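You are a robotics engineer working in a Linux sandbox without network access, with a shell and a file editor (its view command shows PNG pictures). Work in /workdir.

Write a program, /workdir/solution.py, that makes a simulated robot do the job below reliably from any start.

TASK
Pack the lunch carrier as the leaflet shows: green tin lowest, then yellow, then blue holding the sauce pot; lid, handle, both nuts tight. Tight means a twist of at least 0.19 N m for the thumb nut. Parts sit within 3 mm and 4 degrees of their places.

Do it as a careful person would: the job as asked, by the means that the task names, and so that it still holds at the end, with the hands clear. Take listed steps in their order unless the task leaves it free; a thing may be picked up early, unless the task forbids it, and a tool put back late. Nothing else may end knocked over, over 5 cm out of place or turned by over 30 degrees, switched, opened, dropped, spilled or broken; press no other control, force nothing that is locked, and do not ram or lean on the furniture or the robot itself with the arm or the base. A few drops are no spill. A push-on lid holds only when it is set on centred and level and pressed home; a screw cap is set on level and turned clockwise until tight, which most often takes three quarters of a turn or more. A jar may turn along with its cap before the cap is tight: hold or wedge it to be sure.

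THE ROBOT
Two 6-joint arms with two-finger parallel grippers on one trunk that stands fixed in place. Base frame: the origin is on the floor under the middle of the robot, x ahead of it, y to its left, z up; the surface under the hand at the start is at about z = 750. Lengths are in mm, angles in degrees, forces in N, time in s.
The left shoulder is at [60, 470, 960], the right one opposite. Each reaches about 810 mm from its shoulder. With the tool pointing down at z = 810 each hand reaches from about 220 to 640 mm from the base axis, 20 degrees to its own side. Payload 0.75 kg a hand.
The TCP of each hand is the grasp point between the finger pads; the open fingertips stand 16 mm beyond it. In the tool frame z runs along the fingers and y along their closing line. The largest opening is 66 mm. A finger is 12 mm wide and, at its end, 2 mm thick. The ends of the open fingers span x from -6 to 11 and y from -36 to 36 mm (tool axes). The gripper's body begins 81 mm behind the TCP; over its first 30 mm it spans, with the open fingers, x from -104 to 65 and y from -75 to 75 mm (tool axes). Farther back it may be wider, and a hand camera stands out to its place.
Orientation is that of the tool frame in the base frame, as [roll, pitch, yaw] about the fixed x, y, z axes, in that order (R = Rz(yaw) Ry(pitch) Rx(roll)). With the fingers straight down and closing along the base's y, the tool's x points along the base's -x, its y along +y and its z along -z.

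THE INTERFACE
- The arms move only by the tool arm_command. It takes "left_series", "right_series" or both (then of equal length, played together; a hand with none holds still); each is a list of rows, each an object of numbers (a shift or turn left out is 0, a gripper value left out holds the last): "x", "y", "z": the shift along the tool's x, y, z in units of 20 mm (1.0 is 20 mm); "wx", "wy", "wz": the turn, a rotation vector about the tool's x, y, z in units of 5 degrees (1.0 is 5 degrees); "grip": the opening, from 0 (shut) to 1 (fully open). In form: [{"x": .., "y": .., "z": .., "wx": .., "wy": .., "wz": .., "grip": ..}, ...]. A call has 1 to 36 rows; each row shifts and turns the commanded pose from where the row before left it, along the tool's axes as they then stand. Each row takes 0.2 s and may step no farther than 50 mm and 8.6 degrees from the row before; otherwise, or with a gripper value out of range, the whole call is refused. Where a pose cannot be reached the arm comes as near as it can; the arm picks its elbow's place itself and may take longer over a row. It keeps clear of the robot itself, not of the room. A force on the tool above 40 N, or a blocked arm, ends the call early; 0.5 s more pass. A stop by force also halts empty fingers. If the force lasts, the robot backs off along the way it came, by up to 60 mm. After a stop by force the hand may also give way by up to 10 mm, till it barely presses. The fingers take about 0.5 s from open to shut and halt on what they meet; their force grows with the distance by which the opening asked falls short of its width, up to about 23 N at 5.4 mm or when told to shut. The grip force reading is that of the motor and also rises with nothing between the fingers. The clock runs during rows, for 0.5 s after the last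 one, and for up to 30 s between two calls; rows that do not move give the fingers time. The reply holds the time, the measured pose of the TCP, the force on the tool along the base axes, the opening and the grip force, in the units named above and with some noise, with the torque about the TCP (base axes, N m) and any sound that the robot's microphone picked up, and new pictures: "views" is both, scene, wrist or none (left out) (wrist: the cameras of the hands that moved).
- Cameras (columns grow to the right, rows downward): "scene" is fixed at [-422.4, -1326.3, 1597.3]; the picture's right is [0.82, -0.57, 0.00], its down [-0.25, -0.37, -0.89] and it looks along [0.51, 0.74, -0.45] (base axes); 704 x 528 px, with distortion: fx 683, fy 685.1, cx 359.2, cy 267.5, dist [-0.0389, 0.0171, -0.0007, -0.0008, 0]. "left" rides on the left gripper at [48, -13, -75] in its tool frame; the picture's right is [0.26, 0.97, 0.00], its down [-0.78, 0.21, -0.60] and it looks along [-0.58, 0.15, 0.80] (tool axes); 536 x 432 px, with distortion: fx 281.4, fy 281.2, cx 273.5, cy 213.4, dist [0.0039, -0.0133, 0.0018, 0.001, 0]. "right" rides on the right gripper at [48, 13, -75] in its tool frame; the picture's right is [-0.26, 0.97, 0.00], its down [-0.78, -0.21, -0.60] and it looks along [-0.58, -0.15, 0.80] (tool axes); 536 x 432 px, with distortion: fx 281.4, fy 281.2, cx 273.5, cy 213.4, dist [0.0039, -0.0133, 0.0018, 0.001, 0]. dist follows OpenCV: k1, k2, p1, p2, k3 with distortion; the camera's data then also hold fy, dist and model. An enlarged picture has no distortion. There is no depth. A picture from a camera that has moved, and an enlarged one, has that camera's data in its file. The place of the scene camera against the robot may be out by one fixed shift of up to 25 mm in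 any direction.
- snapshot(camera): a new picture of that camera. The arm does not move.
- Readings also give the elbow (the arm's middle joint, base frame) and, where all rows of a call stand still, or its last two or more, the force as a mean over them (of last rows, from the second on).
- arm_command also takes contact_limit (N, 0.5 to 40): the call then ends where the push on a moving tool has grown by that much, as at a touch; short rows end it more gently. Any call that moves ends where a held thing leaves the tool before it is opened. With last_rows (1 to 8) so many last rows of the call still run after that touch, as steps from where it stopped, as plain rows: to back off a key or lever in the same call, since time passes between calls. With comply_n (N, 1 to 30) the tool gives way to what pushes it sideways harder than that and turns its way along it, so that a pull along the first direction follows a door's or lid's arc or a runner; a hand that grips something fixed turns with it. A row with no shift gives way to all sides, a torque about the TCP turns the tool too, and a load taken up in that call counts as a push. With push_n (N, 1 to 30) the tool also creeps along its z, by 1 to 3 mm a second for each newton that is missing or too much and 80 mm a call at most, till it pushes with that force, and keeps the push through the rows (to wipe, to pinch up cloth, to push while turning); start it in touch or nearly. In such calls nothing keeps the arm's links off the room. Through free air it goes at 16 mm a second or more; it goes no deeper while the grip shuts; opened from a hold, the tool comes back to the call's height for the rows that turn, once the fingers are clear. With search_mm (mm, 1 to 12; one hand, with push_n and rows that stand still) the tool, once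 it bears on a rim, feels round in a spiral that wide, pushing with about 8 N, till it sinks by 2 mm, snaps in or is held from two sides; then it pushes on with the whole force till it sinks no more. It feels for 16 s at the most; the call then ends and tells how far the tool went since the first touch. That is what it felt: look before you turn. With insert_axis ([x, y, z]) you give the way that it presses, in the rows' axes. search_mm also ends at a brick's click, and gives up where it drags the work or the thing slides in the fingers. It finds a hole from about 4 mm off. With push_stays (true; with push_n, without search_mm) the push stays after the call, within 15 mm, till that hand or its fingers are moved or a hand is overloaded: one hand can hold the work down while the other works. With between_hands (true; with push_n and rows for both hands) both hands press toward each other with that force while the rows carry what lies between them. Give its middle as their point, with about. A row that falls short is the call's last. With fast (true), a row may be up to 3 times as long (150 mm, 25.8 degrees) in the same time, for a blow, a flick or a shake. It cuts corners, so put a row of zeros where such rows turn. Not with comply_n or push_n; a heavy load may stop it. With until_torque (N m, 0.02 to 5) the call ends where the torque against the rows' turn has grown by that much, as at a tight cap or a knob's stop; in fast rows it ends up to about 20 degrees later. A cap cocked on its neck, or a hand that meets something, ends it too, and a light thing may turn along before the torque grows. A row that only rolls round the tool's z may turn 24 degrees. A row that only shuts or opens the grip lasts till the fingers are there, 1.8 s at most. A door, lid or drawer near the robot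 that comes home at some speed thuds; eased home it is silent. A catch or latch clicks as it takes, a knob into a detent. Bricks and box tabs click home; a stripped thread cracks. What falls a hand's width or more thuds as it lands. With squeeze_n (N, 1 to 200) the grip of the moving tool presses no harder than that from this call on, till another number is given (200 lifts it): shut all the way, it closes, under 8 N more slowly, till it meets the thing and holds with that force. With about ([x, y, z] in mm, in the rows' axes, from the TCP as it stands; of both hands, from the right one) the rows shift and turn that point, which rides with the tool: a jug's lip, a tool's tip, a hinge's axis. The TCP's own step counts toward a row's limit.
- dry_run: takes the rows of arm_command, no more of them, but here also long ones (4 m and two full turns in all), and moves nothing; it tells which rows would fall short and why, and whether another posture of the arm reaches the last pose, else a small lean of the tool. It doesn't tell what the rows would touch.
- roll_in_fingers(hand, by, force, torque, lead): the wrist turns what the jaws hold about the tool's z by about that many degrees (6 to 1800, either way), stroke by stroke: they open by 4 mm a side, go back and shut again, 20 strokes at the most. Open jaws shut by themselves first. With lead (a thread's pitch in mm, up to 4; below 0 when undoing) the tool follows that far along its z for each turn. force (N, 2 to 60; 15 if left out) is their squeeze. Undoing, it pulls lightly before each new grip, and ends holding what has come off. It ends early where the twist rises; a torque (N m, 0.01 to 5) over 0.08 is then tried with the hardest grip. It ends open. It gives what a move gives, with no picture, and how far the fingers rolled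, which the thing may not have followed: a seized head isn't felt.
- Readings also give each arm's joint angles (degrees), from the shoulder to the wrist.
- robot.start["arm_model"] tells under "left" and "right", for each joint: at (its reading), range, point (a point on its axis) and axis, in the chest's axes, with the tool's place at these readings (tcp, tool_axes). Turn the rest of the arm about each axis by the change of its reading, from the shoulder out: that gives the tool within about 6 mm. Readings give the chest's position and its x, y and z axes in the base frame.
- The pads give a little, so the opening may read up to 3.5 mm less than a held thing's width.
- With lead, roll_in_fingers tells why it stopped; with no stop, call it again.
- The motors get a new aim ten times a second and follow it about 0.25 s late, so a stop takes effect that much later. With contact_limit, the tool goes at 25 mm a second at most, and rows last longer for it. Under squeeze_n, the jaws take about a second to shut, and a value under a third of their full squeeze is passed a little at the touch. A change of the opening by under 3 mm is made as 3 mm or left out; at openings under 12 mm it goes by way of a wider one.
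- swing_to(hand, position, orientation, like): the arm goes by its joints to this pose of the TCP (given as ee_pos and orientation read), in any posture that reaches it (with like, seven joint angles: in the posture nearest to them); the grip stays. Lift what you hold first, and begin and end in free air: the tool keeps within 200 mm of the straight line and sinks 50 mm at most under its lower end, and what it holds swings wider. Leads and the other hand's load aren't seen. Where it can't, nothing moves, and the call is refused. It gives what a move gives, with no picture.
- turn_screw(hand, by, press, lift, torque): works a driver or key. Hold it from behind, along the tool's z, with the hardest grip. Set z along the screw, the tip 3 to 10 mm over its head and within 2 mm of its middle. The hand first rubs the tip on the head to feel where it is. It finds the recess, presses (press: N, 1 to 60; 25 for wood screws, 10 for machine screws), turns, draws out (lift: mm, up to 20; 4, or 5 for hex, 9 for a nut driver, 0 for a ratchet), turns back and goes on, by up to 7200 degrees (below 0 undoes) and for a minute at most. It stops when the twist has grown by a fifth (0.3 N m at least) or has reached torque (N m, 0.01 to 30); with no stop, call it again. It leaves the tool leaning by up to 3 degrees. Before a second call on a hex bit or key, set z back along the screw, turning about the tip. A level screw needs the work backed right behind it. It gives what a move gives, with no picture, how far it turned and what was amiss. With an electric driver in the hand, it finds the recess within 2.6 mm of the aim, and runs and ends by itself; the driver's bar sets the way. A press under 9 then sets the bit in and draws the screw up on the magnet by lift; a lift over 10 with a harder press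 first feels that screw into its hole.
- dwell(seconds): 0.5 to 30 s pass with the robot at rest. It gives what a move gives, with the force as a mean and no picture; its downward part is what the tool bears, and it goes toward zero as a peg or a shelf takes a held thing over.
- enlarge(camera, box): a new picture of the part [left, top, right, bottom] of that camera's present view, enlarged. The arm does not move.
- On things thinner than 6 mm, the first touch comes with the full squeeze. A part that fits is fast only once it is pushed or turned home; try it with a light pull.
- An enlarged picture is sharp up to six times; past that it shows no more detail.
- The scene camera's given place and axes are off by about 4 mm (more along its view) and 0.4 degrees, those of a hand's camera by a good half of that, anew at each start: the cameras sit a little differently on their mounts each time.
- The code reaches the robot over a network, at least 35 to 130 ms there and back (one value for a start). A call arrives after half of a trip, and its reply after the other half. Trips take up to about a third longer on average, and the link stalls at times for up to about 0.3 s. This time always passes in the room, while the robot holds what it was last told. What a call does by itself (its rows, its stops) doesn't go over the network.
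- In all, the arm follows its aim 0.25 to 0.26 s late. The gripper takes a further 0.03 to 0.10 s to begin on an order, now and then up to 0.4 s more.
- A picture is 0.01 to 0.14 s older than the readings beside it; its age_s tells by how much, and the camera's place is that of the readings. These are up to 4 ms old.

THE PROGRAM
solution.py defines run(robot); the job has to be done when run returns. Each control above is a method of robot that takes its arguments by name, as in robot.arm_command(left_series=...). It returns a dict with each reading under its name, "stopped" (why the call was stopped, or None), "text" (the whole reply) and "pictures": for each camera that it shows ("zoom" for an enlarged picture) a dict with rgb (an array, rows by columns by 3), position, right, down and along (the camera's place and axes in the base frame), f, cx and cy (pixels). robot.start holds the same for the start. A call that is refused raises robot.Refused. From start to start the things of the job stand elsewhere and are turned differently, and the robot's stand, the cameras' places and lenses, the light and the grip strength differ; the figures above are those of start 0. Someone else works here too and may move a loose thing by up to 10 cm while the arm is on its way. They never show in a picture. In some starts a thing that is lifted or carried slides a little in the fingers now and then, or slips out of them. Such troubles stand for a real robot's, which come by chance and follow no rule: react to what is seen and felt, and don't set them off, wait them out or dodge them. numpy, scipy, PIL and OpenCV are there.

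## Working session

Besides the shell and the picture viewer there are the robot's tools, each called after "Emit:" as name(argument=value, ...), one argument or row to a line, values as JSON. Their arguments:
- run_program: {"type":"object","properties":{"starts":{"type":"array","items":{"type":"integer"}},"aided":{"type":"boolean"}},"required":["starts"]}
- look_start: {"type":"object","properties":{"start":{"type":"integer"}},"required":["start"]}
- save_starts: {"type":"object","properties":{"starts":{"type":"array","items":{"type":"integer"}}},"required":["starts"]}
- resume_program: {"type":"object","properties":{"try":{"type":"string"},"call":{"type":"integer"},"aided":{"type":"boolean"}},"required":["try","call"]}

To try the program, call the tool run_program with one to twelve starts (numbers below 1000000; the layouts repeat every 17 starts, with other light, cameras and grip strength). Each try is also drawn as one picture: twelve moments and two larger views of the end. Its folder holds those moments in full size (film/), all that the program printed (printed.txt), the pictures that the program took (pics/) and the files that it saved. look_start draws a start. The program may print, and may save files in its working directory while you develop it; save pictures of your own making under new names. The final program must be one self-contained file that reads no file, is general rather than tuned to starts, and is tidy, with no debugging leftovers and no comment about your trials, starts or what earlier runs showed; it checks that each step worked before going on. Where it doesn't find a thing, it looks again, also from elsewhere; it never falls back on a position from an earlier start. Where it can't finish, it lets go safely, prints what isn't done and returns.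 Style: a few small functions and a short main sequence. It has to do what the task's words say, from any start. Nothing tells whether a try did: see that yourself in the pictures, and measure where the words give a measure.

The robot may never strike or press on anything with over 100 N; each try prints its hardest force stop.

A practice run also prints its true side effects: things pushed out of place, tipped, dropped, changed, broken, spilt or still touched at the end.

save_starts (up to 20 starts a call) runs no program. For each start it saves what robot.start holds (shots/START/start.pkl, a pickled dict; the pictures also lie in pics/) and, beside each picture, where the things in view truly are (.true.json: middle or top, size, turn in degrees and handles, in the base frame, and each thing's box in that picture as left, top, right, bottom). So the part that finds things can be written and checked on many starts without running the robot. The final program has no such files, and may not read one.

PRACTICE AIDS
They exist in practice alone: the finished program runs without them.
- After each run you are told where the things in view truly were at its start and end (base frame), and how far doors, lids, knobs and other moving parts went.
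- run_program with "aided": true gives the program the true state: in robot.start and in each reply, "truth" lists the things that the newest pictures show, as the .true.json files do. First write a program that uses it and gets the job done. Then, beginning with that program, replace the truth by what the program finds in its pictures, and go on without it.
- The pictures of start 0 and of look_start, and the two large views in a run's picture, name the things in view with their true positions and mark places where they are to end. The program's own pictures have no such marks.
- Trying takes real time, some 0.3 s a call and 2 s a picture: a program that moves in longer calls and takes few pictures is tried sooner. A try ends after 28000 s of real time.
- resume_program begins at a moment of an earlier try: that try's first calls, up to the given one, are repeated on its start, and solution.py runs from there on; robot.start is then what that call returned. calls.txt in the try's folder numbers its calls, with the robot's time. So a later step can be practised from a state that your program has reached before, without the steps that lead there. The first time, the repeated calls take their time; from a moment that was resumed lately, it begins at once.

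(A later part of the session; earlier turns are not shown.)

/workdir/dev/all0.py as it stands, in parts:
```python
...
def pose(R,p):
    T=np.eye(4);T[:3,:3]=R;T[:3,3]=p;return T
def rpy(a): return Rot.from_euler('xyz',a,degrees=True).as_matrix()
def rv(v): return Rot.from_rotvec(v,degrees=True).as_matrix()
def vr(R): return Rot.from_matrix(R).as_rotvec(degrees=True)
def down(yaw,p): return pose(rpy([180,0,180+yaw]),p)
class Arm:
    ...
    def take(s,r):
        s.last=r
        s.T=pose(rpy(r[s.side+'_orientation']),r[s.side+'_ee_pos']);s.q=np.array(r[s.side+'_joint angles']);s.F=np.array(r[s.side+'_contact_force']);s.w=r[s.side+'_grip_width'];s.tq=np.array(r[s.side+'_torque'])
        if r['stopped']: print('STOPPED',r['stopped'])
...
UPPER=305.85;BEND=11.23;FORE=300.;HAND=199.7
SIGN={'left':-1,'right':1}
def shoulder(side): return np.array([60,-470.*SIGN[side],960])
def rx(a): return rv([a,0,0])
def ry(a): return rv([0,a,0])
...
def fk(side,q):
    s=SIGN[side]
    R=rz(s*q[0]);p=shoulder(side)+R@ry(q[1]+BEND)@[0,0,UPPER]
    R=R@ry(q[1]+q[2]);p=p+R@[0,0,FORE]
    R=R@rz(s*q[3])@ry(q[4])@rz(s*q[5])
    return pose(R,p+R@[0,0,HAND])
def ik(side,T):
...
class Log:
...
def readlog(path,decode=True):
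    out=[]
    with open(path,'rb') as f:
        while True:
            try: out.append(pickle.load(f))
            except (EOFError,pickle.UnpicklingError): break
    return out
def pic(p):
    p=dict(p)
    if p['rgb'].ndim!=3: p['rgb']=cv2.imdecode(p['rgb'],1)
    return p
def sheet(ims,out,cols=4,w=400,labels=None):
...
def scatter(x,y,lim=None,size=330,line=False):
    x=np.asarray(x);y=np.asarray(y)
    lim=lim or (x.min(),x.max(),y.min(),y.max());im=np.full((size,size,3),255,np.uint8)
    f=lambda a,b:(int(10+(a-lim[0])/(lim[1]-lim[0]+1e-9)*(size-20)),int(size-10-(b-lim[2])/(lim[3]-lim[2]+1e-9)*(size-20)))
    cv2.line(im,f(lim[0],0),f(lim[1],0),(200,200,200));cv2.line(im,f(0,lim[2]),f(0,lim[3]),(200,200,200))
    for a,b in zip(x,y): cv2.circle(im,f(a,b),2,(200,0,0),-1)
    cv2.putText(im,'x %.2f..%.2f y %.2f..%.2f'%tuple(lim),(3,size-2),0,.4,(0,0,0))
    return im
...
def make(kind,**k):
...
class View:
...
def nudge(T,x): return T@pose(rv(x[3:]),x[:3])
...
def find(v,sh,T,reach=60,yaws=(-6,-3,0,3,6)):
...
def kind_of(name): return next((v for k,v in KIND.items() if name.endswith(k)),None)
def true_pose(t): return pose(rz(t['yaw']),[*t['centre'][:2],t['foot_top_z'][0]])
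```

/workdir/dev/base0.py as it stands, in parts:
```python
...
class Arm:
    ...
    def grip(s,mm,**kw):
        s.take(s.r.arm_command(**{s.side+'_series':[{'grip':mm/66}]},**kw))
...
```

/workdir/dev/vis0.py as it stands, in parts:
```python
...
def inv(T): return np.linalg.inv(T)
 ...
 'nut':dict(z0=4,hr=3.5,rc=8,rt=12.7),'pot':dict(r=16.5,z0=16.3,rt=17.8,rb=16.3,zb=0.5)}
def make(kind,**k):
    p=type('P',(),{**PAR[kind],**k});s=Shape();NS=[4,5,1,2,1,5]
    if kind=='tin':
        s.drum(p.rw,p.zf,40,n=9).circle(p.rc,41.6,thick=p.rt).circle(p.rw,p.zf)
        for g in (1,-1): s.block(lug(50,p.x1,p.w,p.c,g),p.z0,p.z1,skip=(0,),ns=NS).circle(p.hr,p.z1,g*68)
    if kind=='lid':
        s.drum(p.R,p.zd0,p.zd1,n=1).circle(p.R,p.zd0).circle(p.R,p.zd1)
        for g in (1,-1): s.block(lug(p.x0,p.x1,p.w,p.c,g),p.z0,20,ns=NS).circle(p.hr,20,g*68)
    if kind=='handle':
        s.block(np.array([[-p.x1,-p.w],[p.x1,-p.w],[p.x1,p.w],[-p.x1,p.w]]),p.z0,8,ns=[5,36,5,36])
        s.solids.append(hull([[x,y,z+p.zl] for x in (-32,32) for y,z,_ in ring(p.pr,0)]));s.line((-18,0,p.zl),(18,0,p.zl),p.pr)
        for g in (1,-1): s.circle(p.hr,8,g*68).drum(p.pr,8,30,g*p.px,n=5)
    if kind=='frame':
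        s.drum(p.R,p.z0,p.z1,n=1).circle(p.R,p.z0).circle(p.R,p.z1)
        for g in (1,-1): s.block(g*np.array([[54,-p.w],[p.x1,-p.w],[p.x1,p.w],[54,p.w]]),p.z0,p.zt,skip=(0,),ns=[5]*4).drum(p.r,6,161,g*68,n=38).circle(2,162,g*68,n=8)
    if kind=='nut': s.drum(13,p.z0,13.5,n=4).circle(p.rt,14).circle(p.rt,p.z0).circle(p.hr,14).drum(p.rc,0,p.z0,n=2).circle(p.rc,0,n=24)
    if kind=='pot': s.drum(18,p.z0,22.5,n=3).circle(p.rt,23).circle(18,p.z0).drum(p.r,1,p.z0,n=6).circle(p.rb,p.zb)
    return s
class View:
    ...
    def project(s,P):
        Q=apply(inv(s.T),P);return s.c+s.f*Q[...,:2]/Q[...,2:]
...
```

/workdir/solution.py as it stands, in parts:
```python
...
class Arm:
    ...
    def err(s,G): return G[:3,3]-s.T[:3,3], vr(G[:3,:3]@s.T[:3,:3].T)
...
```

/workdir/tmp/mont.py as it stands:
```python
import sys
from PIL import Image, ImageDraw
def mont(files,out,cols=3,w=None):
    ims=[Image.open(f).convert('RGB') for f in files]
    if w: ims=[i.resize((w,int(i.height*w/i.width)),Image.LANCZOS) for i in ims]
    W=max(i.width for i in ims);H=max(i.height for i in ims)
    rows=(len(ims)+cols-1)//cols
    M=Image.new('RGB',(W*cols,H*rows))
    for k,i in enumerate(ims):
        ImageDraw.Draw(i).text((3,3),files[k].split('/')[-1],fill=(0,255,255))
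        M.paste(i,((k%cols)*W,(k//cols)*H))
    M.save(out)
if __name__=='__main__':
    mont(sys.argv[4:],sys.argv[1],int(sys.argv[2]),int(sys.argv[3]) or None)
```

```bash
cd /workdir && python3 - <<'E'
s=open('dev/vis0.py').read()
a=s.index('PAR={');b=s.index('def make')
s=s[:a]+'''PAR={'tin':dict(rc=50.9,rt=1.15,rw=51.8,zf=4.5,w=11,c=4.45,x1=78.9,z0=25.4,z1=34.9,hr=4.1),
 'lid':dict(R=51.9,zd0=5.2,zd1=8.7,x0=51,w=11,c=4.45,x1=78.9,z0=6,hr=4.05),
 'handle':dict(x1=78.9,w=9.8,z0=0.5,hr=3.8,px=29,pr=5.9,zl=39.5),
 'frame':dict(R=55.8,z1=5.6,w=10.9,x1=77.4,r=3,zt=5.5,z0=0.5),
 'nut':dict(z0=3.7,hr=3.4,rc=7,rt=12.3),'pot':dict(r=16.7,z0=16.3,rt=17.9,rb=16,zb=0.1)}
'''+s[b:]
open('dev/vis0.py','w').write(s)
E
cat >> dev/kin.py <<'E'
def rows_of(T,poses):
    out=[]
    for U in poses:
        D=np.linalg.inv(T)@U;T=U
        out.append(dict(zip(('x','y','z','wx','wy','wz'),map(float,np.r_[D[:3,3]/20,vr(D[:3,:3])/5]))))
    return out
def follow(a,poses,still=0,**kw):
    rows=rows_of(a.cmd,poses)+[{}]*still
    for i in range(0,len(rows),36): a.take(a.r.arm_command(**{a.side+'_series':rows[i:i+36]},**kw))
    a.cmd=poses[-1].copy()
    if a.last['stopped'] or 'out of reach' in a.last['text']: a.cmd=a.T.copy();print([l for l in a.last['text'].split('\n') if 'reach' in l])
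def jgo(a,G,still=0):
    q0=ik(a.side,a.cmd);q1=ik(a.side,G)
    if q0 is None: q0=np.delete(a.q,2)
    for n in range(1,200):
        P=[fk(a.side,q0+(q1-q0)*(i+1)/n) for i in range(n)];R=np.array([list(r.values()) for r in rows_of(a.cmd,P)])
        if np.linalg.norm(R[:,:3],axis=1).max()<2 and np.linalg.norm(R[:,3:],axis=1).max()<1.68: break
    follow(a,P,still)
E
cat dev/base0.py dev/kin.py dev/util.py dev/vis0.py > dev/all0.py
cat dev/base0.py dev/kin.py > solution.py; cat >> solution.py <<'E'
def zoom(robot,a,X,size,tag):
    C=a.T@a.mount;p=dict(robot.start['pictures'][a.side],position=C[:3,3],right=C[:3,0],down=C[:3,1],along=C[:3,2])
    u=project(p,X)[0];h=size/2*p['f']/((np.array(X)-p['position'])@p['along'])
    try:
        r=robot.enlarge(camera=a.side,box=[float(v) for v in np.clip((u[0]-h,u[1]-h*.8,u[0]+h,u[1]+h*.8),0,[536,432]*2)]);TAGS[robot.n]=tag
    except robot.Refused as e: print('refused',e)
TAGS={}
def view(a,X,yaw,tilt,dist,roll=0):
    R=rpy([180,0,180+yaw])@ry(tilt)@rx(roll)
    c=a.mount[:3,3];d=np.array([0,0,-10])-c;d/=np.linalg.norm(d)
    G=pose(R,np.array(X)-R@(c+d*dist));q=ik(a.side,G)
    if q is None or G[2,3]<955 or G[0,3]<120 or q[1]>66 or q[2]<24 or q[4]>120 or q[4]<20 or abs(q[5])>165: return False
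    jgo(a,G,still=2);return True
def run(robot):
    robot=Log(robot);rng=np.random.default_rng(int(robot.start['left_ee_pos'][0]))
    print(robot.enlarge(camera='left',box=[0,0,536,432])['text'])
    tr={}
    for t in robot.start['truth']: tr.setdefault(t['name'],t)
    R=Arm(robot,'right');L=Arm(robot,'left')
    for a in (R,L):
        p=robot.start['pictures'][a.side];a.mount=np.linalg.inv(a.T)@pose(np.c_[p['right'],p['down'],p['along']],p['position'])
    jgo(L,down(0,[300,450,1000]))
    for a,names in ((R,['yellow food tin']*18+['carrier lid']*10+['carrier frame']*8+['carrier handle']*3+['thumb nut']*3),(L,['green food tin']*16+['blue food tin']*12+['carrier frame']*8+['red sauce pot']*3)):
        for n in names:
            for k in range(300):
                if view(a,tr[n]['centre'],rng.uniform(-130,130),rng.uniform(-25,35),rng.uniform(250,340),rng.uniform(-20,20)):
                    zoom(robot,a,tr[n]['centre'],300 if 'frame' in n else 90 if n in('thumb nut','red sauce pot') else 220,tr[n]);break
        jgo(a,down(0,[300,-450*SIGN[a.side],1000]))
    pickle.dump((TAGS,{k:v for k,v in robot.start.items() if k!='pictures'},R.mount,L.mount),open('tags.pkl','wb'))
E
```

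```text
(no output)
```

Emit:
run_program(
  starts=[1,9],
  aided=true,
)

```text
start 1: the program ran to its end; ended at 274 s after 166 calls; force stops 0; side effects: none; picture: runs/007_start1/film.png
truly, at the start (base frame, mm): carrier frame middle [524.0, -36.0, 839.0], turned -91.0 degrees; green food tin middle [532.0, 148.0, 779.0], turned -91.0 degrees; yellow food tin middle [441.0, -220.0, 779.0], turned -91.0 degrees; blue food tin middle [478.0, 376.0, 779.0], turned -18.0 degrees; red sauce pot middle [440.0, 192.0, 769.0], turned 41.0 degrees; carrier lid middle [482.0, -414.0, 768.0], turned 27.0 degrees; carrier handle middle [414.0, -30.0, 781.0], turned -91.0 degrees; thumb nut middle [526.0, -188.0, 765.0], turned -109.0 degrees; thumb nut middle [374.0, -116.0, 762.0], turned -153.0 degrees; long bamboo board middle [489.0, -36.0, 754.0], turned -91.0 degrees; lunch leaflet middle [713.0, -35.0, 874.0], turned -90.0 degrees; rice crumb middle [662.0, -226.0, 753.0], turned -90.0 degrees
truly, at the end (base frame, mm): carrier frame middle [524.0, -36.0, 839.0], turned -91.0 degrees; green food tin middle [532.0, 148.0, 779.0], turned -91.0 degrees; yellow food tin middle [441.0, -220.0, 779.0], turned -91.0 degrees; blue food tin middle [478.0, 376.0, 779.0], turned -18.0 degrees; red sauce pot middle [440.0, 192.0, 769.0], turned 41.0 degrees; carrier lid middle [482.0, -414.0, 768.0], turned 27.0 degrees; carrier handle middle [414.0, -30.0, 781.0], turned -91.0 degrees; thumb nut middle [526.0, -188.0, 765.0], turned -109.0 degrees; thumb nut middle [374.0, -116.0, 762.0], turned -153.0 degrees
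0.97 times; it has an f, cx and cy of its own

start 9: the program ran to its end; ended at 292 s after 166 calls; force stops 0; side effects: none; picture: runs/007_start9/film.png
truly, at the start (base frame, mm): carrier frame middle [430.0, -64.0, 839.0], turned -90.0 degrees; green food tin middle [435.0, 121.0, 779.0], turned -90.0 degrees; yellow food tin middle [351.0, -249.0, 779.0], turned -90.0 degrees; blue food tin middle [413.0, 310.0, 779.0], turned 33.0 degrees; red sauce pot middle [296.0, 61.0, 769.0], turned 35.0 degrees; carrier lid middle [460.0, -433.0, 768.0], turned 12.0 degrees; carrier handle middle [320.0, -59.0, 781.0], turned -90.0 degrees; thumb nut middle [436.0, -176.0, 765.0], turned -13.0 degrees; thumb nut middle [497.0, -248.0, 765.0], turned -66.0 degrees; long bamboo board middle [395.0, -64.0, 754.0], turned -90.0 degrees; rice crumb middle [562.0, -226.0, 753.0], turned -90.0 degrees; rice crumb middle [590.0, -202.0, 753.0], turned -20.0 degrees; lunch leaflet middle [613.0, -35.0, 874.0], turned -90.0 degrees; rice crumb middle [622.0, -214.0, 753.0], turned -170.0 degrees; dirty spoon middle [730.0, -311.0, 766.0], turned 1.0 degrees; swirl plate middle [710.0, -342.0, 761.0], turned -90.0 degrees
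truly, at the end (base frame, mm): carrier frame middle [430.0, -64.0, 839.0], turned -90.0 degrees; green food tin middle [435.0, 121.0, 779.0], turned -90.0 degrees; yellow food tin middle [351.0, -249.0, 779.0], turned -90.0 degrees; blue food tin middle [413.0, 310.0, 779.0], turned 33.0 degrees; red sauce pot middle [296.0, 61.0, 769.0], turned 35.0 degrees; carrier lid middle [460.0, -433.0, 768.0], turned 12.0 degrees; carrier handle middle [320.0, -59.0, 781.0], turned -90.0 degrees; thumb nut middle [436.0, -176.0, 765.0], turned -13.0 degrees; thumb nut middle [497.0, -248.0, 765.0], turned -66.0 degrees; rice crumb middle [562.0, -226.0, 753.0], turned -90.0 degrees
0.97 times; it has an f, cx and cy of its own
```

```bash
cd /workdir && cat > tmp/t.py <<'E'
import sys; sys.path.insert(0,'/workdir/dev')
from all0 import *
data=[]
for run in ('007_start1','007_start9'):
    L=readlog(f'/workdir/runs/{run}/log.pkl');TAGS,st,mr,ml=pickle.load(open(f'/workdir/runs/{run}/tags.pkl','rb'));last=st
    for n,name,kw,r in L:
        if name=='arm_command': prev=last;last=r
        if n in TAGS:
            t=TAGS[n];k=kind_of(t['name']);v=View(pic(r['pictures']['zoom']));sh=make(k)
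            T,s,m=find(v,sh,true_pose(t),reach=int(v.f*.12));side=kw['camera']
            data.append(dict(run=run,n=n,kind=k,t=t,p=r['pictures']['zoom'],T=T,s=s,side=side,q=np.delete(last[side+'_joint angles'],2),qp=np.delete(prev[side+'_joint angles'],2),mount=mr if side=='right' else ml))
pickle.dump(data,open('/workdir/tmp/cal2.pkl','wb'))
print([(d['kind'],round(float(d['s']),2)) for d in data if d['s']<.6])
E
python3 tmp/t.py
cat > tmp/c.py <<'E'
import sys; sys.path.insert(0,'/workdir/dev')
from all0 import *
data=pickle.load(open('/workdir/tmp/cal2.pkl','rb'))
def six(T): return np.r_[T[:3,3],vr(T[:3,:3])]
def feats(side,q):
    T=fk(side,q);S=shoulder(side);w=T[:3,3]-HAND*T[:3,2]-S;r=np.hypot(*w[:2]);e=UPPER*np.sin(np.radians(q[1]+BEND))
    dz=np.array([(fk(side,q+np.eye(6)[j]*.1)[2,3]-T[2,3])/np.radians(.1) for j in range(6)])
    return -np.array([0,-r/500,-(r-e)/300,dz[3]/200,dz[4]/200,T[2,1]])
SIG=dict(off=[2,2,2,2,3,4],sag=[.01,1,1,1,1,1],lash=[.5]*6,base=[10]*3+[2]*3,mount=[2]*3+[.3]*3,tool=[10]*3+[4]*3,gain=[1]*6,wrot=[4]*3)
def model(d,P):
    q=d['q']+P.get('off',0)+P.get('sag',0)*d['g']+P.get('lash',0)*np.sign(d['q']-d['qp'])+P.get('gain',0)*(d['q']-[30,20,80,0,80,0])/57
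    T=fk(d['side'],q)@d['fix']
    if 'wrot' in P: T=pose(rv(P['wrot'])@T[:3,:3],T[:3,3])
    if 'base' in P: S=pose(np.eye(3),shoulder(d['side']));T=nudge(S,P['base'])@inv(S)@T
    if 'tool' in P: T=nudge(T,P['tool'])
    C=T@d['mount']
    if 'mount' in P: C=nudge(C,P['mount'])
    return six(inv(nudge(d['obj'],P[d['t']['name']]))@C@d['meas'])
for run in ('007_start1','007_start9'):
  for side in ('right','left'):
    D=[d for d in data if d['run']==run and d['side']==side and d['s']>.6 and d['kind'] in('tin','lid','frame')]
    for d in D:
        v=View(pic(d['p']));d['read']=v.T@inv(d['mount']);d['obj']=true_pose(d['t']);d['meas']=inv(v.T)@d['T']
        q=ik(side,d['read']);d['q']=q if q is not None and abs(q-d['q']).max()<1 else d['q'];d['fix']=inv(fk(side,d['q']))@d['read'];d['g']=feats(side,d['q'])
    print(run,side,len(D))
    for use in ((),('off',),('off','mount'),('off','mount','sag'),('off','mount','sag','lash'),('off','mount','base'),('off','mount','tool'),('off','mount','wrot'),('off','mount','sag','base'),('off','mount','sag','base','lash'),('off','mount','sag','base','lash','gain')):
        sig={k:SIG[k] for k in use};sig.update({d['t']['name']:[.3,.3,.3,.05,.05,.3] for d in D});S=np.concatenate(list(sig.values()))
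        def un(x):
            P={};i=0
            for k,v in sig.items(): P[k]=x[i:i+len(v)];i+=len(v)
            return P
        f=lambda x:np.array([model(d,un(x)) for d in D]).ravel()
        x=S*0;J=np.stack([(f(x+e*.01)-f(x))/.01 for e in np.eye(len(S))],1);W=np.tile([1,1,1,3,3,3],len(D))**2*2.
        for it in range(4): x=x-np.linalg.solve(J.T*W@J+np.diag(1/S**2),J.T*W@f(x)+x/S**2)
        print('  ',','.join(use).ljust(32),np.sqrt((f(x).reshape(-1,6)**2).mean(0)), un(x)['off'] if len(use)==2 else '')
    print('     ',{k:v.round(2).tolist() for k,v in un(x).items() if k in use})
E
time python3 tmp/c.py
```

```text
[('frame', 0.48), ('frame', 0.43), ('frame', 0.58), ('frame', 0.41), ('frame', 0.33), ('frame', 0.39), ('frame', 0.33), ('frame', 0.37), ('frame', 0.45), ('frame', 0.47), ('frame', 0.51), ('frame', 0.52), ('frame', 0.44)]
007_start1 right 33
                                    [4.66 2.89 3.57 1.27 0.75 0.42] 
   off                              [1.87 1.58 1.06 0.44 0.36 0.2 ] 
   off,mount                        [0.95 0.57 0.93 0.41 0.26 0.14] [ 1.14  0.09 -0.04 -1.94 -1.17  0.18]
   off,mount,sag                    [0.86 0.54 0.48 0.41 0.28 0.14] 
   off,mount,sag,lash               [0.73 0.62 0.49 0.41 0.27 0.13] 
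   off,mount,base                   [0.39 0.39 0.44 0.35 0.27 0.14] 
   off,mount,tool                   [0.95 0.57 0.93 0.41 0.26 0.14] 
   off,mount,wrot                   [0.71 0.5  1.02 0.36 0.3  0.15] 
   off,mount,sag,base               [0.4  0.38 0.42 0.35 0.27 0.14] 
   off,mount,sag,base,lash          [0.4  0.39 0.41 0.35 0.27 0.14] 
   off,mount,sag,base,lash,gain     [0.39 0.38 0.4  0.34 0.27 0.13] 
      {'off': [0.3, -0.15, -0.85, -1.99, -1.31, -0.17], 'mount': [1.6, -0.09, -1.7, 0.23, 0.01, -0.03], 'sag': [0.0, -0.28, 0.44, 0.12, -0.35, -0.18], 'base': [-5.05, 2.77, 3.79, -0.39, 1.0, 0.3], 'lash': [0.01, 0.02, 0.02, -0.02, 0.01, 0.01], 'gain': [-0.01, 0.25, 0.05, 0.3, -0.2, -0.0]}
007_start1 left 30
                                    [5.67 5.96 5.4  2.36 1.53 0.72] 
   off                              [1.1  1.23 0.78 0.5  0.38 0.1 ] 
   off,mount                        [0.71 0.64 0.56 0.42 0.35 0.11] [ 1.96  0.3   0.34 -4.31 -1.86 -2.03]
   off,mount,sag                    [0.62 0.6  0.43 0.38 0.29 0.11] 
   off,mount,sag,lash               [0.57 0.59 0.4  0.37 0.29 0.12] 
   off,mount,base                   [0.27 0.29 0.22 0.37 0.35 0.1 ] 
   off,mount,tool                   [0.71 0.62 0.56 0.42 0.35 0.11] 
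   off,mount,wrot                   [0.56 0.57 0.59 0.39 0.38 0.13] 
   off,mount,sag,base               [0.26 0.29 0.27 0.34 0.28 0.11] 
   off,mount,sag,base,lash          [0.27 0.31 0.26 0.34 0.28 0.11] 
   off,mount,sag,base,lash,gain     [0.23 0.27 0.25 0.33 0.27 0.13] 
      {'off': [0.74, -0.26, 0.28, -4.54, -1.75, -2.4], 'mount': [1.64, -0.92, 1.88, 0.58, 0.02, -0.01], 'sag': [0.0, 0.32, -0.25, 0.04, 0.79, 0.79], 'base': [-4.63, -3.72, 6.1, -0.09, 0.37, -0.74], 'lash': [0.01, -0.0, -0.01, 0.01, 0.03, 0.03], 'gain': [0.15, -0.08, -0.22, -0.91, -0.29, -0.04]}
007_start9 right 32
                                    [7.63 7.61 4.37 1.78 1.36 0.37] 
   off                              [2.32 2.13 0.75 0.6  0.38 0.17] 
   off,mount                        [0.21 0.43 0.42 0.54 0.26 0.11] [ 1.03  0.49 -0.28 -3.36 -0.16 -2.52]
   off,mount,sag                    [0.23 0.44 0.39 0.53 0.25 0.12] 
   off,mount,sag,lash               [0.25 0.42 0.38 0.52 0.24 0.14] 
   off,mount,base                   [0.27 0.25 0.38 0.46 0.24 0.09] 
   off,mount,tool                   [0.23 0.44 0.43 0.54 0.26 0.1 ] 
   off,mount,wrot                   [0.21 0.59 0.49 0.49 0.23 0.09] 
   off,mount,sag,base               [0.22 0.25 0.39 0.44 0.23 0.09] 
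   off,mount,sag,base,lash          [0.23 0.26 0.39 0.43 0.23 0.1 ] 
   off,mount,sag,base,lash,gain     [0.22 0.24 0.37 0.42 0.22 0.11] 
      {'off': [0.56, 0.47, -0.09, -3.29, -0.55, -2.4], 'mount': [1.44, 3.03, 0.36, 0.12, 0.22, 0.11], 'sag': [0.0, -0.55, 0.15, 0.63, 0.32, -0.37], 'base': [1.14, 0.92, 8.12, -0.57, 0.55, 0.56], 'lash': [0.01, 0.0, -0.0, 0.04, -0.02, 0.05], 'gain': [-0.37, -0.14, -0.08, 0.12, 0.02, -0.05]}
007_start9 left 36
                                    [3.12 2.64 2.53 1.08 1.06 0.36] 
   off                              [1.36 1.3  0.9  0.44 0.33 0.18] 
   off,mount                        [0.43 0.43 0.68 0.45 0.29 0.14] [-0.75  0.08  0.09  1.9  -0.05  1.44]
   off,mount,sag                    [0.43 0.47 0.73 0.43 0.28 0.12] 
   off,mount,sag,lash               [0.45 0.48 0.72 0.43 0.27 0.13] 
   off,mount,base                   [0.37 0.27 0.48 0.39 0.24 0.14] 
   off,mount,tool                   [0.43 0.43 0.68 0.45 0.29 0.14] 
   off,mount,wrot                   [0.45 0.44 0.76 0.4  0.27 0.15] 
   off,mount,sag,base               [0.39 0.28 0.49 0.38 0.24 0.13] 
   off,mount,sag,base,lash          [0.38 0.31 0.47 0.37 0.23 0.13] 
   off,mount,sag,base,lash,gain     [0.38 0.3  0.49 0.36 0.23 0.12] 
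      {'off': [-0.2, 0.22, -0.32, 1.7, -0.09, 1.13], 'mount': [-1.31, 0.11, 3.46, -0.15, 0.12, 0.11], 'sag': [0.0, -0.88, 0.16, 0.2, -0.35, 0.14], 'base': [1.25, 2.99, 2.05, 0.28, 1.16, 0.21], 'lash': [-0.0, 0.04, 0.02, 0.02, 0.02, -0.01], 'gain': [-0.34, -0.01, -0.2, 0.19, -0.37, 0.0]}
real	0m15.215s
user	0m15.344s
sys	0m0.060s
```

```bash
cd /workdir && sed -i "s/for use in .*/for use in (('off','mount','sag','base'),):/" tmp/c.py && python3 tmp/c.py | grep "{" | head -2 > tmp/calib1.txt; cat tmp/calib1.txt
python3 - <<'E'
c=open('/workdir/tmp/calib1.txt').read().strip().split('\n')
open('/workdir/dev/quick.py','w').write("CAL={'right':%s,'left':%s}\n"%(c[0].strip(),c[1].strip())+'''
def inv(T): return np.linalg.inv(T)
def nudge(T,x): return T@pose(rv(x[3:]),x[:3])
def feats(side,q):
    T=fk(side,q);S=shoulder(side);w=T[:3,3]-HAND*T[:3,2]-S;r=np.hypot(*w[:2]);e=UPPER*np.sin(np.radians(q[1]+BEND))
    dz=np.array([(fk(side,q+np.eye(6)[j]*.1)[2,3]-T[2,3])/np.radians(.1) for j in range(6)])
    return -np.array([0,-r/500,-(r-e)/300,dz[3]/200,dz[4]/200,T[2,1]])
def cmd_for(side,T):
    P=CAL[side];S=pose(np.eye(3),shoulder(side));q=ik(side,inv(nudge(S,P['base'])@inv(S))@T)
    q=q-P['off'];q=q-P['sag']*feats(side,q);return fk(side,q)
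def up(T,h): return pose(np.eye(3),[0,0,h])@T
def tgo(a,T,still=1): jgo(a,cmd_for(a.side,T),still)
def line(a,T,h0,h1,step=6,bias=np.zeros(3),**kw):
    n=int(np.ceil(abs(h1-h0)/step));follow(a,[pose(np.eye(3),bias)@cmd_for(a.side,up(T,h)) for h in np.linspace(h0,h1,n+1)],1,**kw)
    return cmd_for(a.side,up(T,h1))[:3,3]-a.T[:3,3]
def szoom(robot,X,size):
    p=robot.start['pictures']['scene'];u=project(p,X)[0];h=size/2*p['f']/((np.array(X)-p['position'])@p['along'])
    r=robot.enlarge(camera='scene',box=[float(v) for v in np.clip((u[0]-h,u[1]-h*.75,u[0]+h,u[1]+h*.75),0,[704,528]*2)]);return r
def tell(robot,r,*names):
    for t in r['truth']:
        if any(n in t['name'] for n in names): print('   #%d'%robot.n,t['name'],t['centre'],t['yaw'],t['tilt'],t['foot_top_z'])
def weigh(a,T,h):
    line(a,T,h,h+20);f1=a.r.dwell(seconds=1)[a.side+'_contact_force'];line(a,T,h+20,h);r=a.r.dwell(seconds=1);print('   weigh',f1,r[a.side+'_contact_force'],r[a.side+'_torque'])
''')
E
cat dev/base0.py dev/kin.py dev/quick.py > solution.py; cat >> solution.py <<'E'
def shift(robot,a,name,G,H,opening,size,lift=40):
    tgo(a,up(G,60));a.grip(opening);b=line(a,G,60,25);print(name,'err',b,line(a,G,25,0,bias=b),a.F)
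    a.grip(0);print('   w',a.w,a.last[a.side+'_gripper_force']);tell(robot,szoom(robot,G[:3,3],100),name)
    line(a,G,0,lift,bias=b);tell(robot,szoom(robot,up(G,lift-30)[:3,3],size),name);weigh(a,G,lift)
    robot.dwell(seconds=20);tell(robot,robot.snapshot(camera=a.side),name)
    tgo(a,up(H,lift));line(a,H,lift,-1);tell(robot,robot.snapshot(camera='scene'),name);a.grip(opening);line(a,H,0,60);tell(robot,robot.snapshot(camera='scene'),name)
def run(robot):
    robot=Log(robot)
    R=Arm(robot,'right');L=Arm(robot,'left')
    jgo(L,down(0,[300,450,1000]))
    c,s=np.cos(np.radians(27)),np.sin(np.radians(27))
    G=down(27,[482-63*c,-414-63*s,758+6+16]);shift(robot,R,'lid',G,pose(np.eye(3),[10,0,0])@G,45,260)
    shift(robot,R,'yellow',down(90,[441-51,-220,801]),down(90,[445-51,-295,801]),24,260)
    tgo(R,down(0,[450,-200,1000]))
    G=down(0,[523,-104,915]);shift(robot,R,'frame',G,down(35,[440+68*.574+10,-120-68*.819+25,915]),40,400,lift=20)
    tgo(R,down(0,[350,-300,1000]))
E
```

```text
      {'off': [0.29, -0.5, -0.19, -1.99, -1.37, -0.18], 'mount': [1.6, -0.08, -1.85, 0.23, 0.01, -0.04], 'sag': [0.0, 0.12, -0.17, -0.16, -0.09, -0.21], 'base': [-5.07, 3.0, 3.98, -0.37, 0.99, 0.29]}
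      {'off': [0.75, -0.07, -0.32, -4.55, -1.8, -2.39], 'mount': [1.62, -0.79, 1.56, 0.57, 0.02, -0.01], 'sag': [0.0, 0.32, 0.15, 0.97, 0.97, 0.68], 'base': [-5.4, -2.93, 6.72, -0.05, 0.43, -0.75]}
```

```bash
cd /workdir && sed -i 's/down(35,\[440+68\*.574+10,-120-68\*.819+25,915\])/down(-35,[437,-192,915])/; s/pose(np.eye(3),\[10,0,0\])@G/pose(np.eye(3),[20,-10,0])@G/' solution.py
```

```text
(no output)
```

Emit:
run_program(
  starts=[1],
  aided=true,
)

```text
start 1: the program crashed; ended at 99 s after 42 calls; force stops 0; side effects: none; picture: runs/008_start1/film.png
truly, at the start (base frame, mm): carrier frame middle [524.0, -36.0, 839.0], turned -91.0 degrees; green food tin middle [532.0, 148.0, 779.0], turned -91.0 degrees; yellow food tin middle [441.0, -220.0, 779.0], turned -91.0 degrees; blue food tin middle [478.0, 376.0, 779.0], turned -18.0 degrees; red sauce pot middle [440.0, 192.0, 769.0], turned 41.0 degrees; carrier lid middle [482.0, -414.0, 768.0], turned 27.0 degrees; carrier handle middle [414.0, -30.0, 781.0], turned -91.0 degrees; thumb nut middle [526.0, -188.0, 765.0], turned -109.0 degrees; thumb nut middle [374.0, -116.0, 762.0], turned -153.0 degrees; long bamboo board middle [489.0, -36.0, 754.0], turned -91.0 degrees; lunch leaflet middle [713.0, -35.0, 874.0], turned -90.0 degrees; rice crumb middle [662.0, -226.0, 753.0], turned -90.0 degrees
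truly, at the end (base frame, mm): carrier frame middle [524.0, -36.0, 839.0], turned -91.0 degrees; green food tin middle [532.0, 148.0, 779.0], turned -91.0 degrees; yellow food tin middle [445.0, -297.0, 779.0], turned -95.0 degrees; blue food tin middle [478.0, 376.0, 779.0], turned -18.0 degrees; red sauce pot middle [440.0, 192.0, 769.0], turned 41.0 degrees; carrier lid middle [503.0, -420.0, 768.0], turned 27.0 degrees; carrier handle middle [414.0, -30.0, 781.0], turned -91.0 degrees; thumb nut middle [526.0, -188.0, 765.0], turned -109.0 degrees; thumb nut middle [374.0, -116.0, 762.0], turned -153.0 degrees; long bamboo board middle [489.0, -36.0, 754.0], turned -91.0 degrees; rice crumb middle [662.0, -226.0, 753.0], turned -90.0 degrees; rice crumb middle [690.0, -202.0, 753.0], turned -20.0 degrees; lunch leaflet middle [713.0, -35.0, 874.0], turned -90.0 degrees; rice crumb middle [722.0, -214.0, 753.0], turned -170.0 degrees; dirty spoon middle [830.0, -311.0, 766.0], turned 1.0 degrees
lid err [-3.11 -2.5  -4.89] [-0.15 -1.71  1.32] [ 1.7 -0.1  1.6]
   w 21.3 33.1
   #7 carrier lid [482.0, -413.0, 768.0] 26.0 0 [758.0, 779.0]
   #9 carrier lid [472.0, -414.0, 792.0] 26.0 2 [780.0, 805.0]
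   weigh [0.3, 0.3, -4.3] [0.5, -0.3, 1.3] [-0.06, 0.25, 0.01]
   #15 carrier lid [482.0, -412.0, 810.0] 26.0 0 [800.0, 820.0]
   #18 carrier lid [503.0, -421.0, 772.0] 27.0 0 [761.0, 782.0]
   #21 carrier lid [503.0, -420.0, 768.0] 27.0 0 [758.0, 778.0]
yellow err [-0.6  -2.76 -6.46] [-1.17 -1.15 -0.17] [ 0.3 -0.3  2.1]
   w 2.8 33.4
   #27 yellow food tin [441.0, -224.0, 780.0] -95.0 0 [758.0, 802.0]
   #29 yellow food tin [434.0, -231.0, 800.0] -96.0 2 [776.0, 824.0]
   weigh [1.2, 1.1, -6.2] [0.6, 0.7, 0.3] [-0.12, 0.25, 0.02]
   #35 yellow food tin [439.0, -225.0, 821.0] -96.0 0 [799.0, 843.0]
   #38 yellow food tin [446.0, -297.0, 783.0] -95.0 1 [760.0, 805.0]
   #41 yellow food tin [445.0, -297.0, 779.0] -95.0 0 [758.0, 801.0]
Traceback (most recent call last):
  File "solution.py", line 129, in run
    G=down(0,[523,-104,915]);shift(robot,R,'frame',G,down(-35,[437,-192,915]),40,400,lift=20)
                             ~~~~~^^^^^^^^^^^^^^^^^^^^^^^^^^^^^^^^^^^^^^^^^^^^^^^^^^^^^^^^^^^
  File "solution.py", line 116, in shift
    tgo(a,up(G,60));a.grip(opening);b=line(a,G,60,25);print(name,'err',b,line(a,G,25,0,bias=b),a.F)
    ~~~^^^^^^^^^^^^
  File "solution.py", line 103, in tgo
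    def tgo(a,T,still=1): jgo(a,cmd_for(a.side,T),still)
                                ~~~~~~~^^^^^^^^^^
  File "solution.py", line 101, in cmd_for
    q=q-P['off'];q=q-P['sag']*feats(side,q);return fk(side,q)
      ~^~~~~~~~~
TypeError: unsupported operand type(s) for -: 'NoneType' and 'list'
```

```bash
cd /workdir/runs/008_start1/pics; python3 /workdir/tmp/mont.py /workdir/tmp/m.png 3 520 *zoom.png
```

```text
(no output)
```

View /workdir/tmp/m.png

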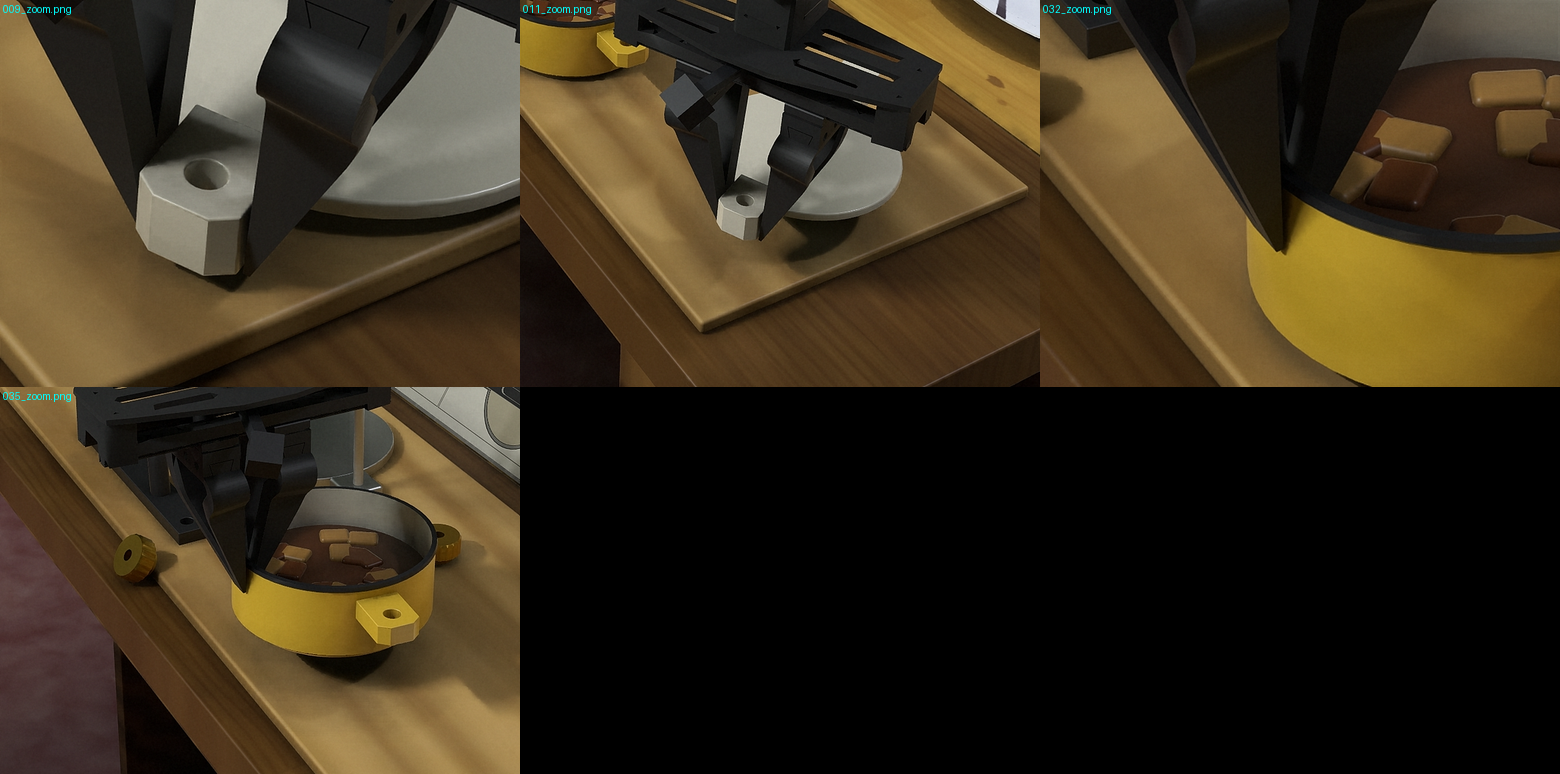

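```bash
cd /workdir && python3 - <<'E'
s=open('solution.py').read()
a=s.index("    jgo(L,down(0,[300,450,1000]))")
s=s[:a]+'''    Y=pose(ry(-25),[0,0,0])
    G=down(0,[523,-104,880])@Y@pose(np.eye(3),[-2.5,0,-8]);shift(robot,R,'frame',G,down(-35,[437,-192,880])@Y@pose(np.eye(3),[-2.5,0,-8]),40,400,lift=35)
    tgo(R,down(0,[350,-300,1000]))
'''
open('solution.py','w').write(s)
E
```

```text
(no output)
```

Emit:
resume_program(
  try="008_start1",
  call=42,
  aided=true,
)

```text
start 1: the program crashed; ended at 107 s after 5 calls; force stops 0; side effects: lc frame is still touched; picture: runs/009_start1/film.png
truly, at the start (base frame, mm): carrier frame middle [524.0, -36.0, 839.0], turned -91.0 degrees; green food tin middle [532.0, 148.0, 779.0], turned -91.0 degrees; yellow food tin middle [441.0, -220.0, 779.0], turned -91.0 degrees; blue food tin middle [478.0, 376.0, 779.0], turned -18.0 degrees; red sauce pot middle [440.0, 192.0, 769.0], turned 41.0 degrees; carrier lid middle [482.0, -414.0, 768.0], turned 27.0 degrees; carrier handle middle [414.0, -30.0, 781.0], turned -91.0 degrees; thumb nut middle [526.0, -188.0, 765.0], turned -109.0 degrees; thumb nut middle [374.0, -116.0, 762.0], turned -153.0 degrees; long bamboo board middle [489.0, -36.0, 754.0], turned -91.0 degrees; lunch leaflet middle [713.0, -35.0, 874.0], turned -90.0 degrees; rice crumb middle [662.0, -226.0, 753.0], turned -90.0 degrees
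truly, at the end (base frame, mm): carrier frame middle [524.0, -37.0, 839.0], turned -91.0 degrees; green food tin middle [532.0, 148.0, 779.0], turned -91.0 degrees; yellow food tin middle [445.0, -297.0, 779.0], turned -95.0 degrees; blue food tin middle [478.0, 376.0, 779.0], turned -18.0 degrees; red sauce pot middle [440.0, 192.0, 769.0], turned 41.0 degrees; carrier lid middle [503.0, -420.0, 768.0], turned 27.0 degrees; carrier handle middle [414.0, -30.0, 781.0], turned -91.0 degrees; thumb nut middle [526.0, -188.0, 765.0], turned -109.0 degrees; thumb nut middle [374.0, -116.0, 762.0], turned -153.0 degrees; long bamboo board middle [489.0, -36.0, 754.0], turned -91.0 degrees; lunch leaflet middle [713.0, -35.0, 874.0], turned -90.0 degrees; rice crumb middle [662.0, -226.0, 753.0], turned -90.0 degrees; rice crumb middle [650.0, -248.0, 753.0], turned 50.0 degrees; rice crumb middle [690.0, -202.0, 753.0], turned -20.0 degrees; rice crumb middle [722.0, -214.0, 753.0], turned -170.0 degrees; dirty teaspoon middle [863.0, -196.0, 790.0], turned -104.0 degrees
frame err [ 1.22 -2.02 -1.84] [-1.18 -0.78 -0.62] [0.2 1.5 3.4]
   w 5.2 33.2
Traceback (most recent call last):
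  File "solution.py", line 125, in run
    G=down(0,[523,-104,880])@Y@pose(np.eye(3),[-2.5,0,-8]);shift(robot,R,'frame',G,down(-35,[437,-192,880])@Y@pose(np.eye(3),[-2.5,0,-8]),40,400,lift=35)
                                                           ~~~~~^^^^^^^^^^^^^^^^^^^^^^^^^^^^^^^^^^^^^^^^^^^^^^^^^^^^^^^^^^^^^^^^^^^^^^^^^^^^^^^^^^^^^^^^^
  File "solution.py", line 117, in shift
    a.grip(0);print('   w',a.w,a.last[a.side+'_gripper_force']);tell(robot,szoom(robot,G[:3,3],100),name)
                                                                           ~~~~~^^^^^^^^^^^^^^^^^^^
  File "solution.py", line 108, in szoom
    p=robot.start['pictures']['scene'];u=project(p,X)[0];h=size/2*p['f']/((np.array(X)-p['position'])@p['along'])
      ~~~~~~~~~~~~~~~~~~~~~~~^^^^^^^^^
KeyError: 'scene'
```

```bash
cd /workdir; ls runs; cat > tmp/t.py <<'E'
import sys; sys.path.insert(0,'/workdir/dev')
from all0 import *
ims=[]
for run in ('007_start1','007_start9'):
    L=readlog(f'/workdir/runs/{run}/log.pkl');TAGS,st,mr,ml=pickle.load(open(f'/workdir/runs/{run}/tags.pkl','rb'))
    for side in ('right','left'):
        C=pose(rpy(st[side+'_orientation']),st[side+'_ee_pos']);D=[]
        for n,name,kw,r in L:
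            if side+'_series' in kw:
                q0=ik(side,C)
                for row in kw[side+'_series']: C=C@pose(rv([row.get(k,0)*5 for k in ('wx','wy','wz')]),[row.get(k,0)*20 for k in 'xyz'])
                q=ik(side,C);D.append(np.r_[q-q0,q-np.delete(r[side+'_joint angles'],2),q])
        D=np.array(D)
        for j in range(6): ims.append(scatter(np.clip(D[:,j],-20,20),D[:,6+j],(-20,20,-2,2),260))
        print(run,side,[(round(float(np.median(D[D[:,j]>3,6+j])),2),round(float(np.median(D[D[:,j]<-3,6+j])),2)) for j in range(6)])
sheet(ims,'/workdir/tmp/m.png',6,260)
E
python3 tmp/t.py
```

```text
002_start1
003_start1
004_start1
005_start1
005_start5
005_start8
006_start1
007_start1
007_start9
008_start1
009_start1
007_start1 right [(0.32, 0.12), (0.27, -1.59), (0.6, 0.01), (-0.31, -0.58), (-0.03, -0.36), (0.47, 0.11)]
007_start1 left [(0.09, -0.07), (0.49, -1.52), (0.58, -0.11), (0.04, -0.49), (0.06, -0.43), (0.37, -0.15)]
007_start9 right [(0.05, -0.2), (0.34, -1.39), (0.45, -0.36), (0.41, 0.13), (0.07, -0.42), (0.21, -0.23)]
007_start9 left [(0.27, 0.13), (0.64, -1.08), (-0.0, -0.55), (-0.43, -0.66), (0.31, -0.14), (0.6, 0.17)]
```

View /workdir/tmp/m.png

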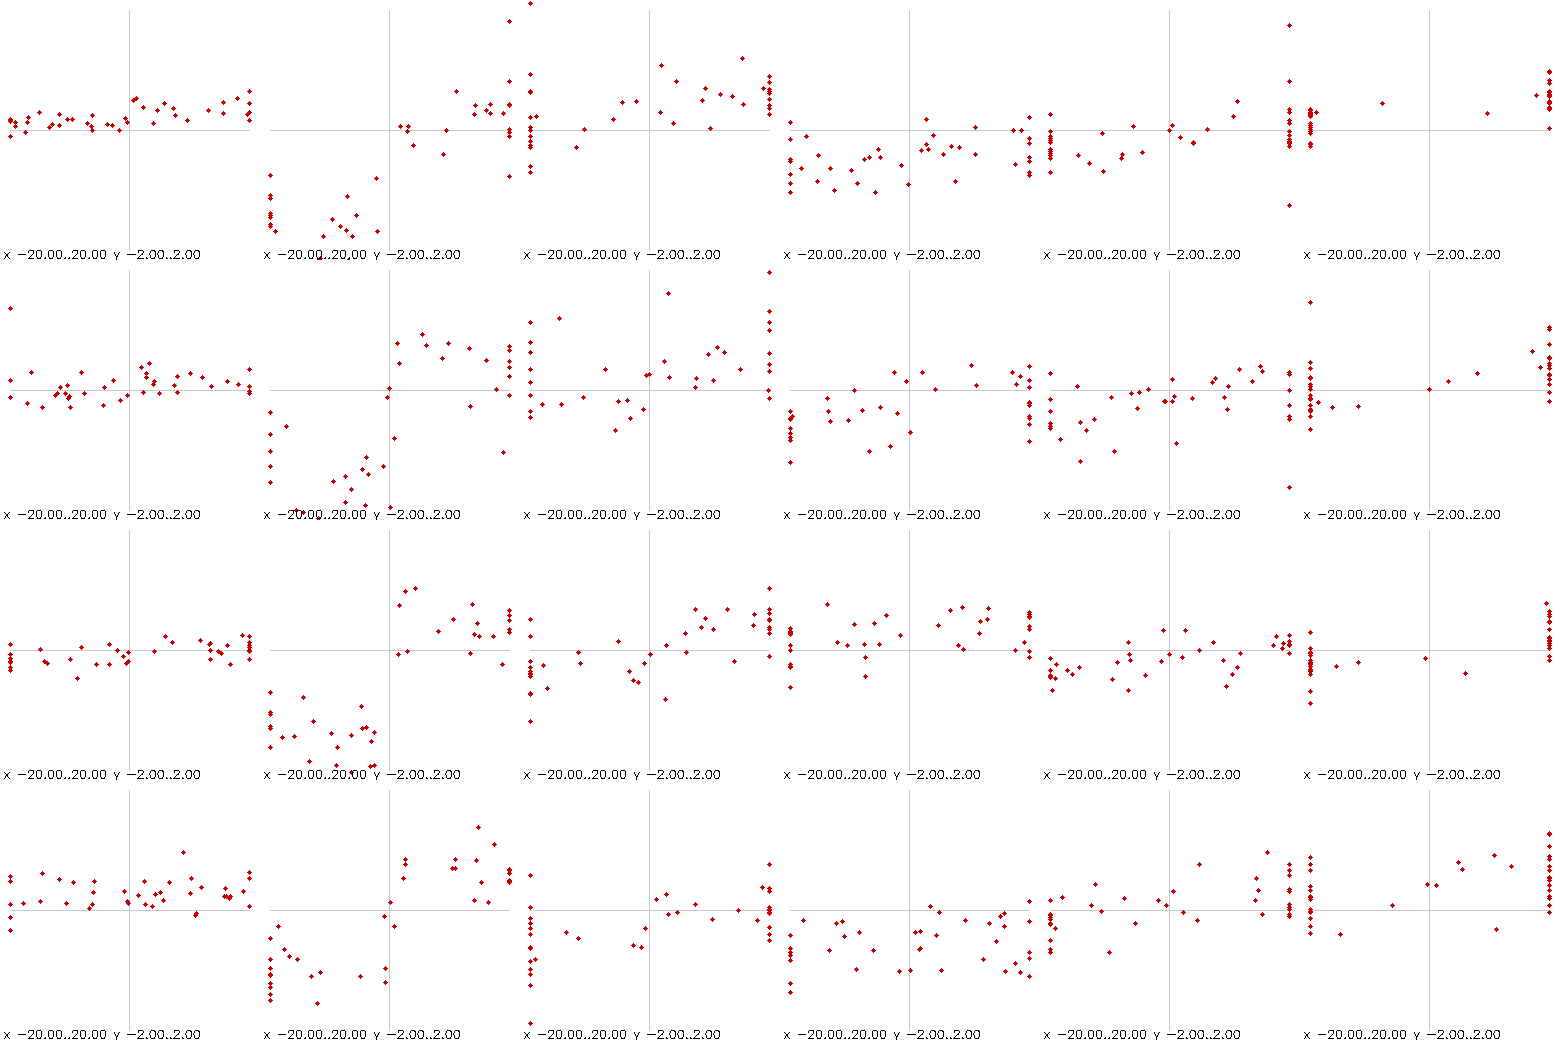

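```bash
cd /workdir && python3 - <<'E'
s=open('solution.py').read()
s=s.replace("    Y=pose(ry(-25)","    robot.start['pictures']=robot.snapshot(camera='scene')['pictures']\n    Y=pose(ry(-25)")
s+='''
    LAG=np.array([.1,.9,.3,.15,.22,.2])
    for name,G in (('high',down(-30,[540,-400,945])),('low',down(-30,[400,-470,830]))):
      for step,run_up in ((3,15),(1.5,9)):
        hs=np.r_[np.arange(run_up,-.1,-step)];Q=np.array([ik('right',up(G,h)) for h in hs]);sg=np.sign(np.round(Q[-1]-Q[0],2));print(name,step,Q[-1]-Q[0])
        jgo(R,up(G,30));b=LAG*sg
        for k in range(7):
            follow(R,[fk('right',q) for q in [Q[0]+b-2*LAG*sg]*2+[Q[0]+b-LAG*sg]+list(Q+b)],1)
            d,w=R.err(G);e=Q[-1]-ik('right',R.T);b=b+e*(1 if k==0 else .5);print('  ',d,w,e)
        R.take(robot.dwell(seconds=3));print('   dwell',*R.err(G))
        for h in (0,-3,-6,-9):
            follow(R,[fk('right',ik('right',up(G,x))+b) for x in np.arange(h-step,h-3.1,-step)],1);print('   on',*R.err(up(G,h-3)))
'''
open('solution.py','w').write(s)
E
```

```text
(no output)
```

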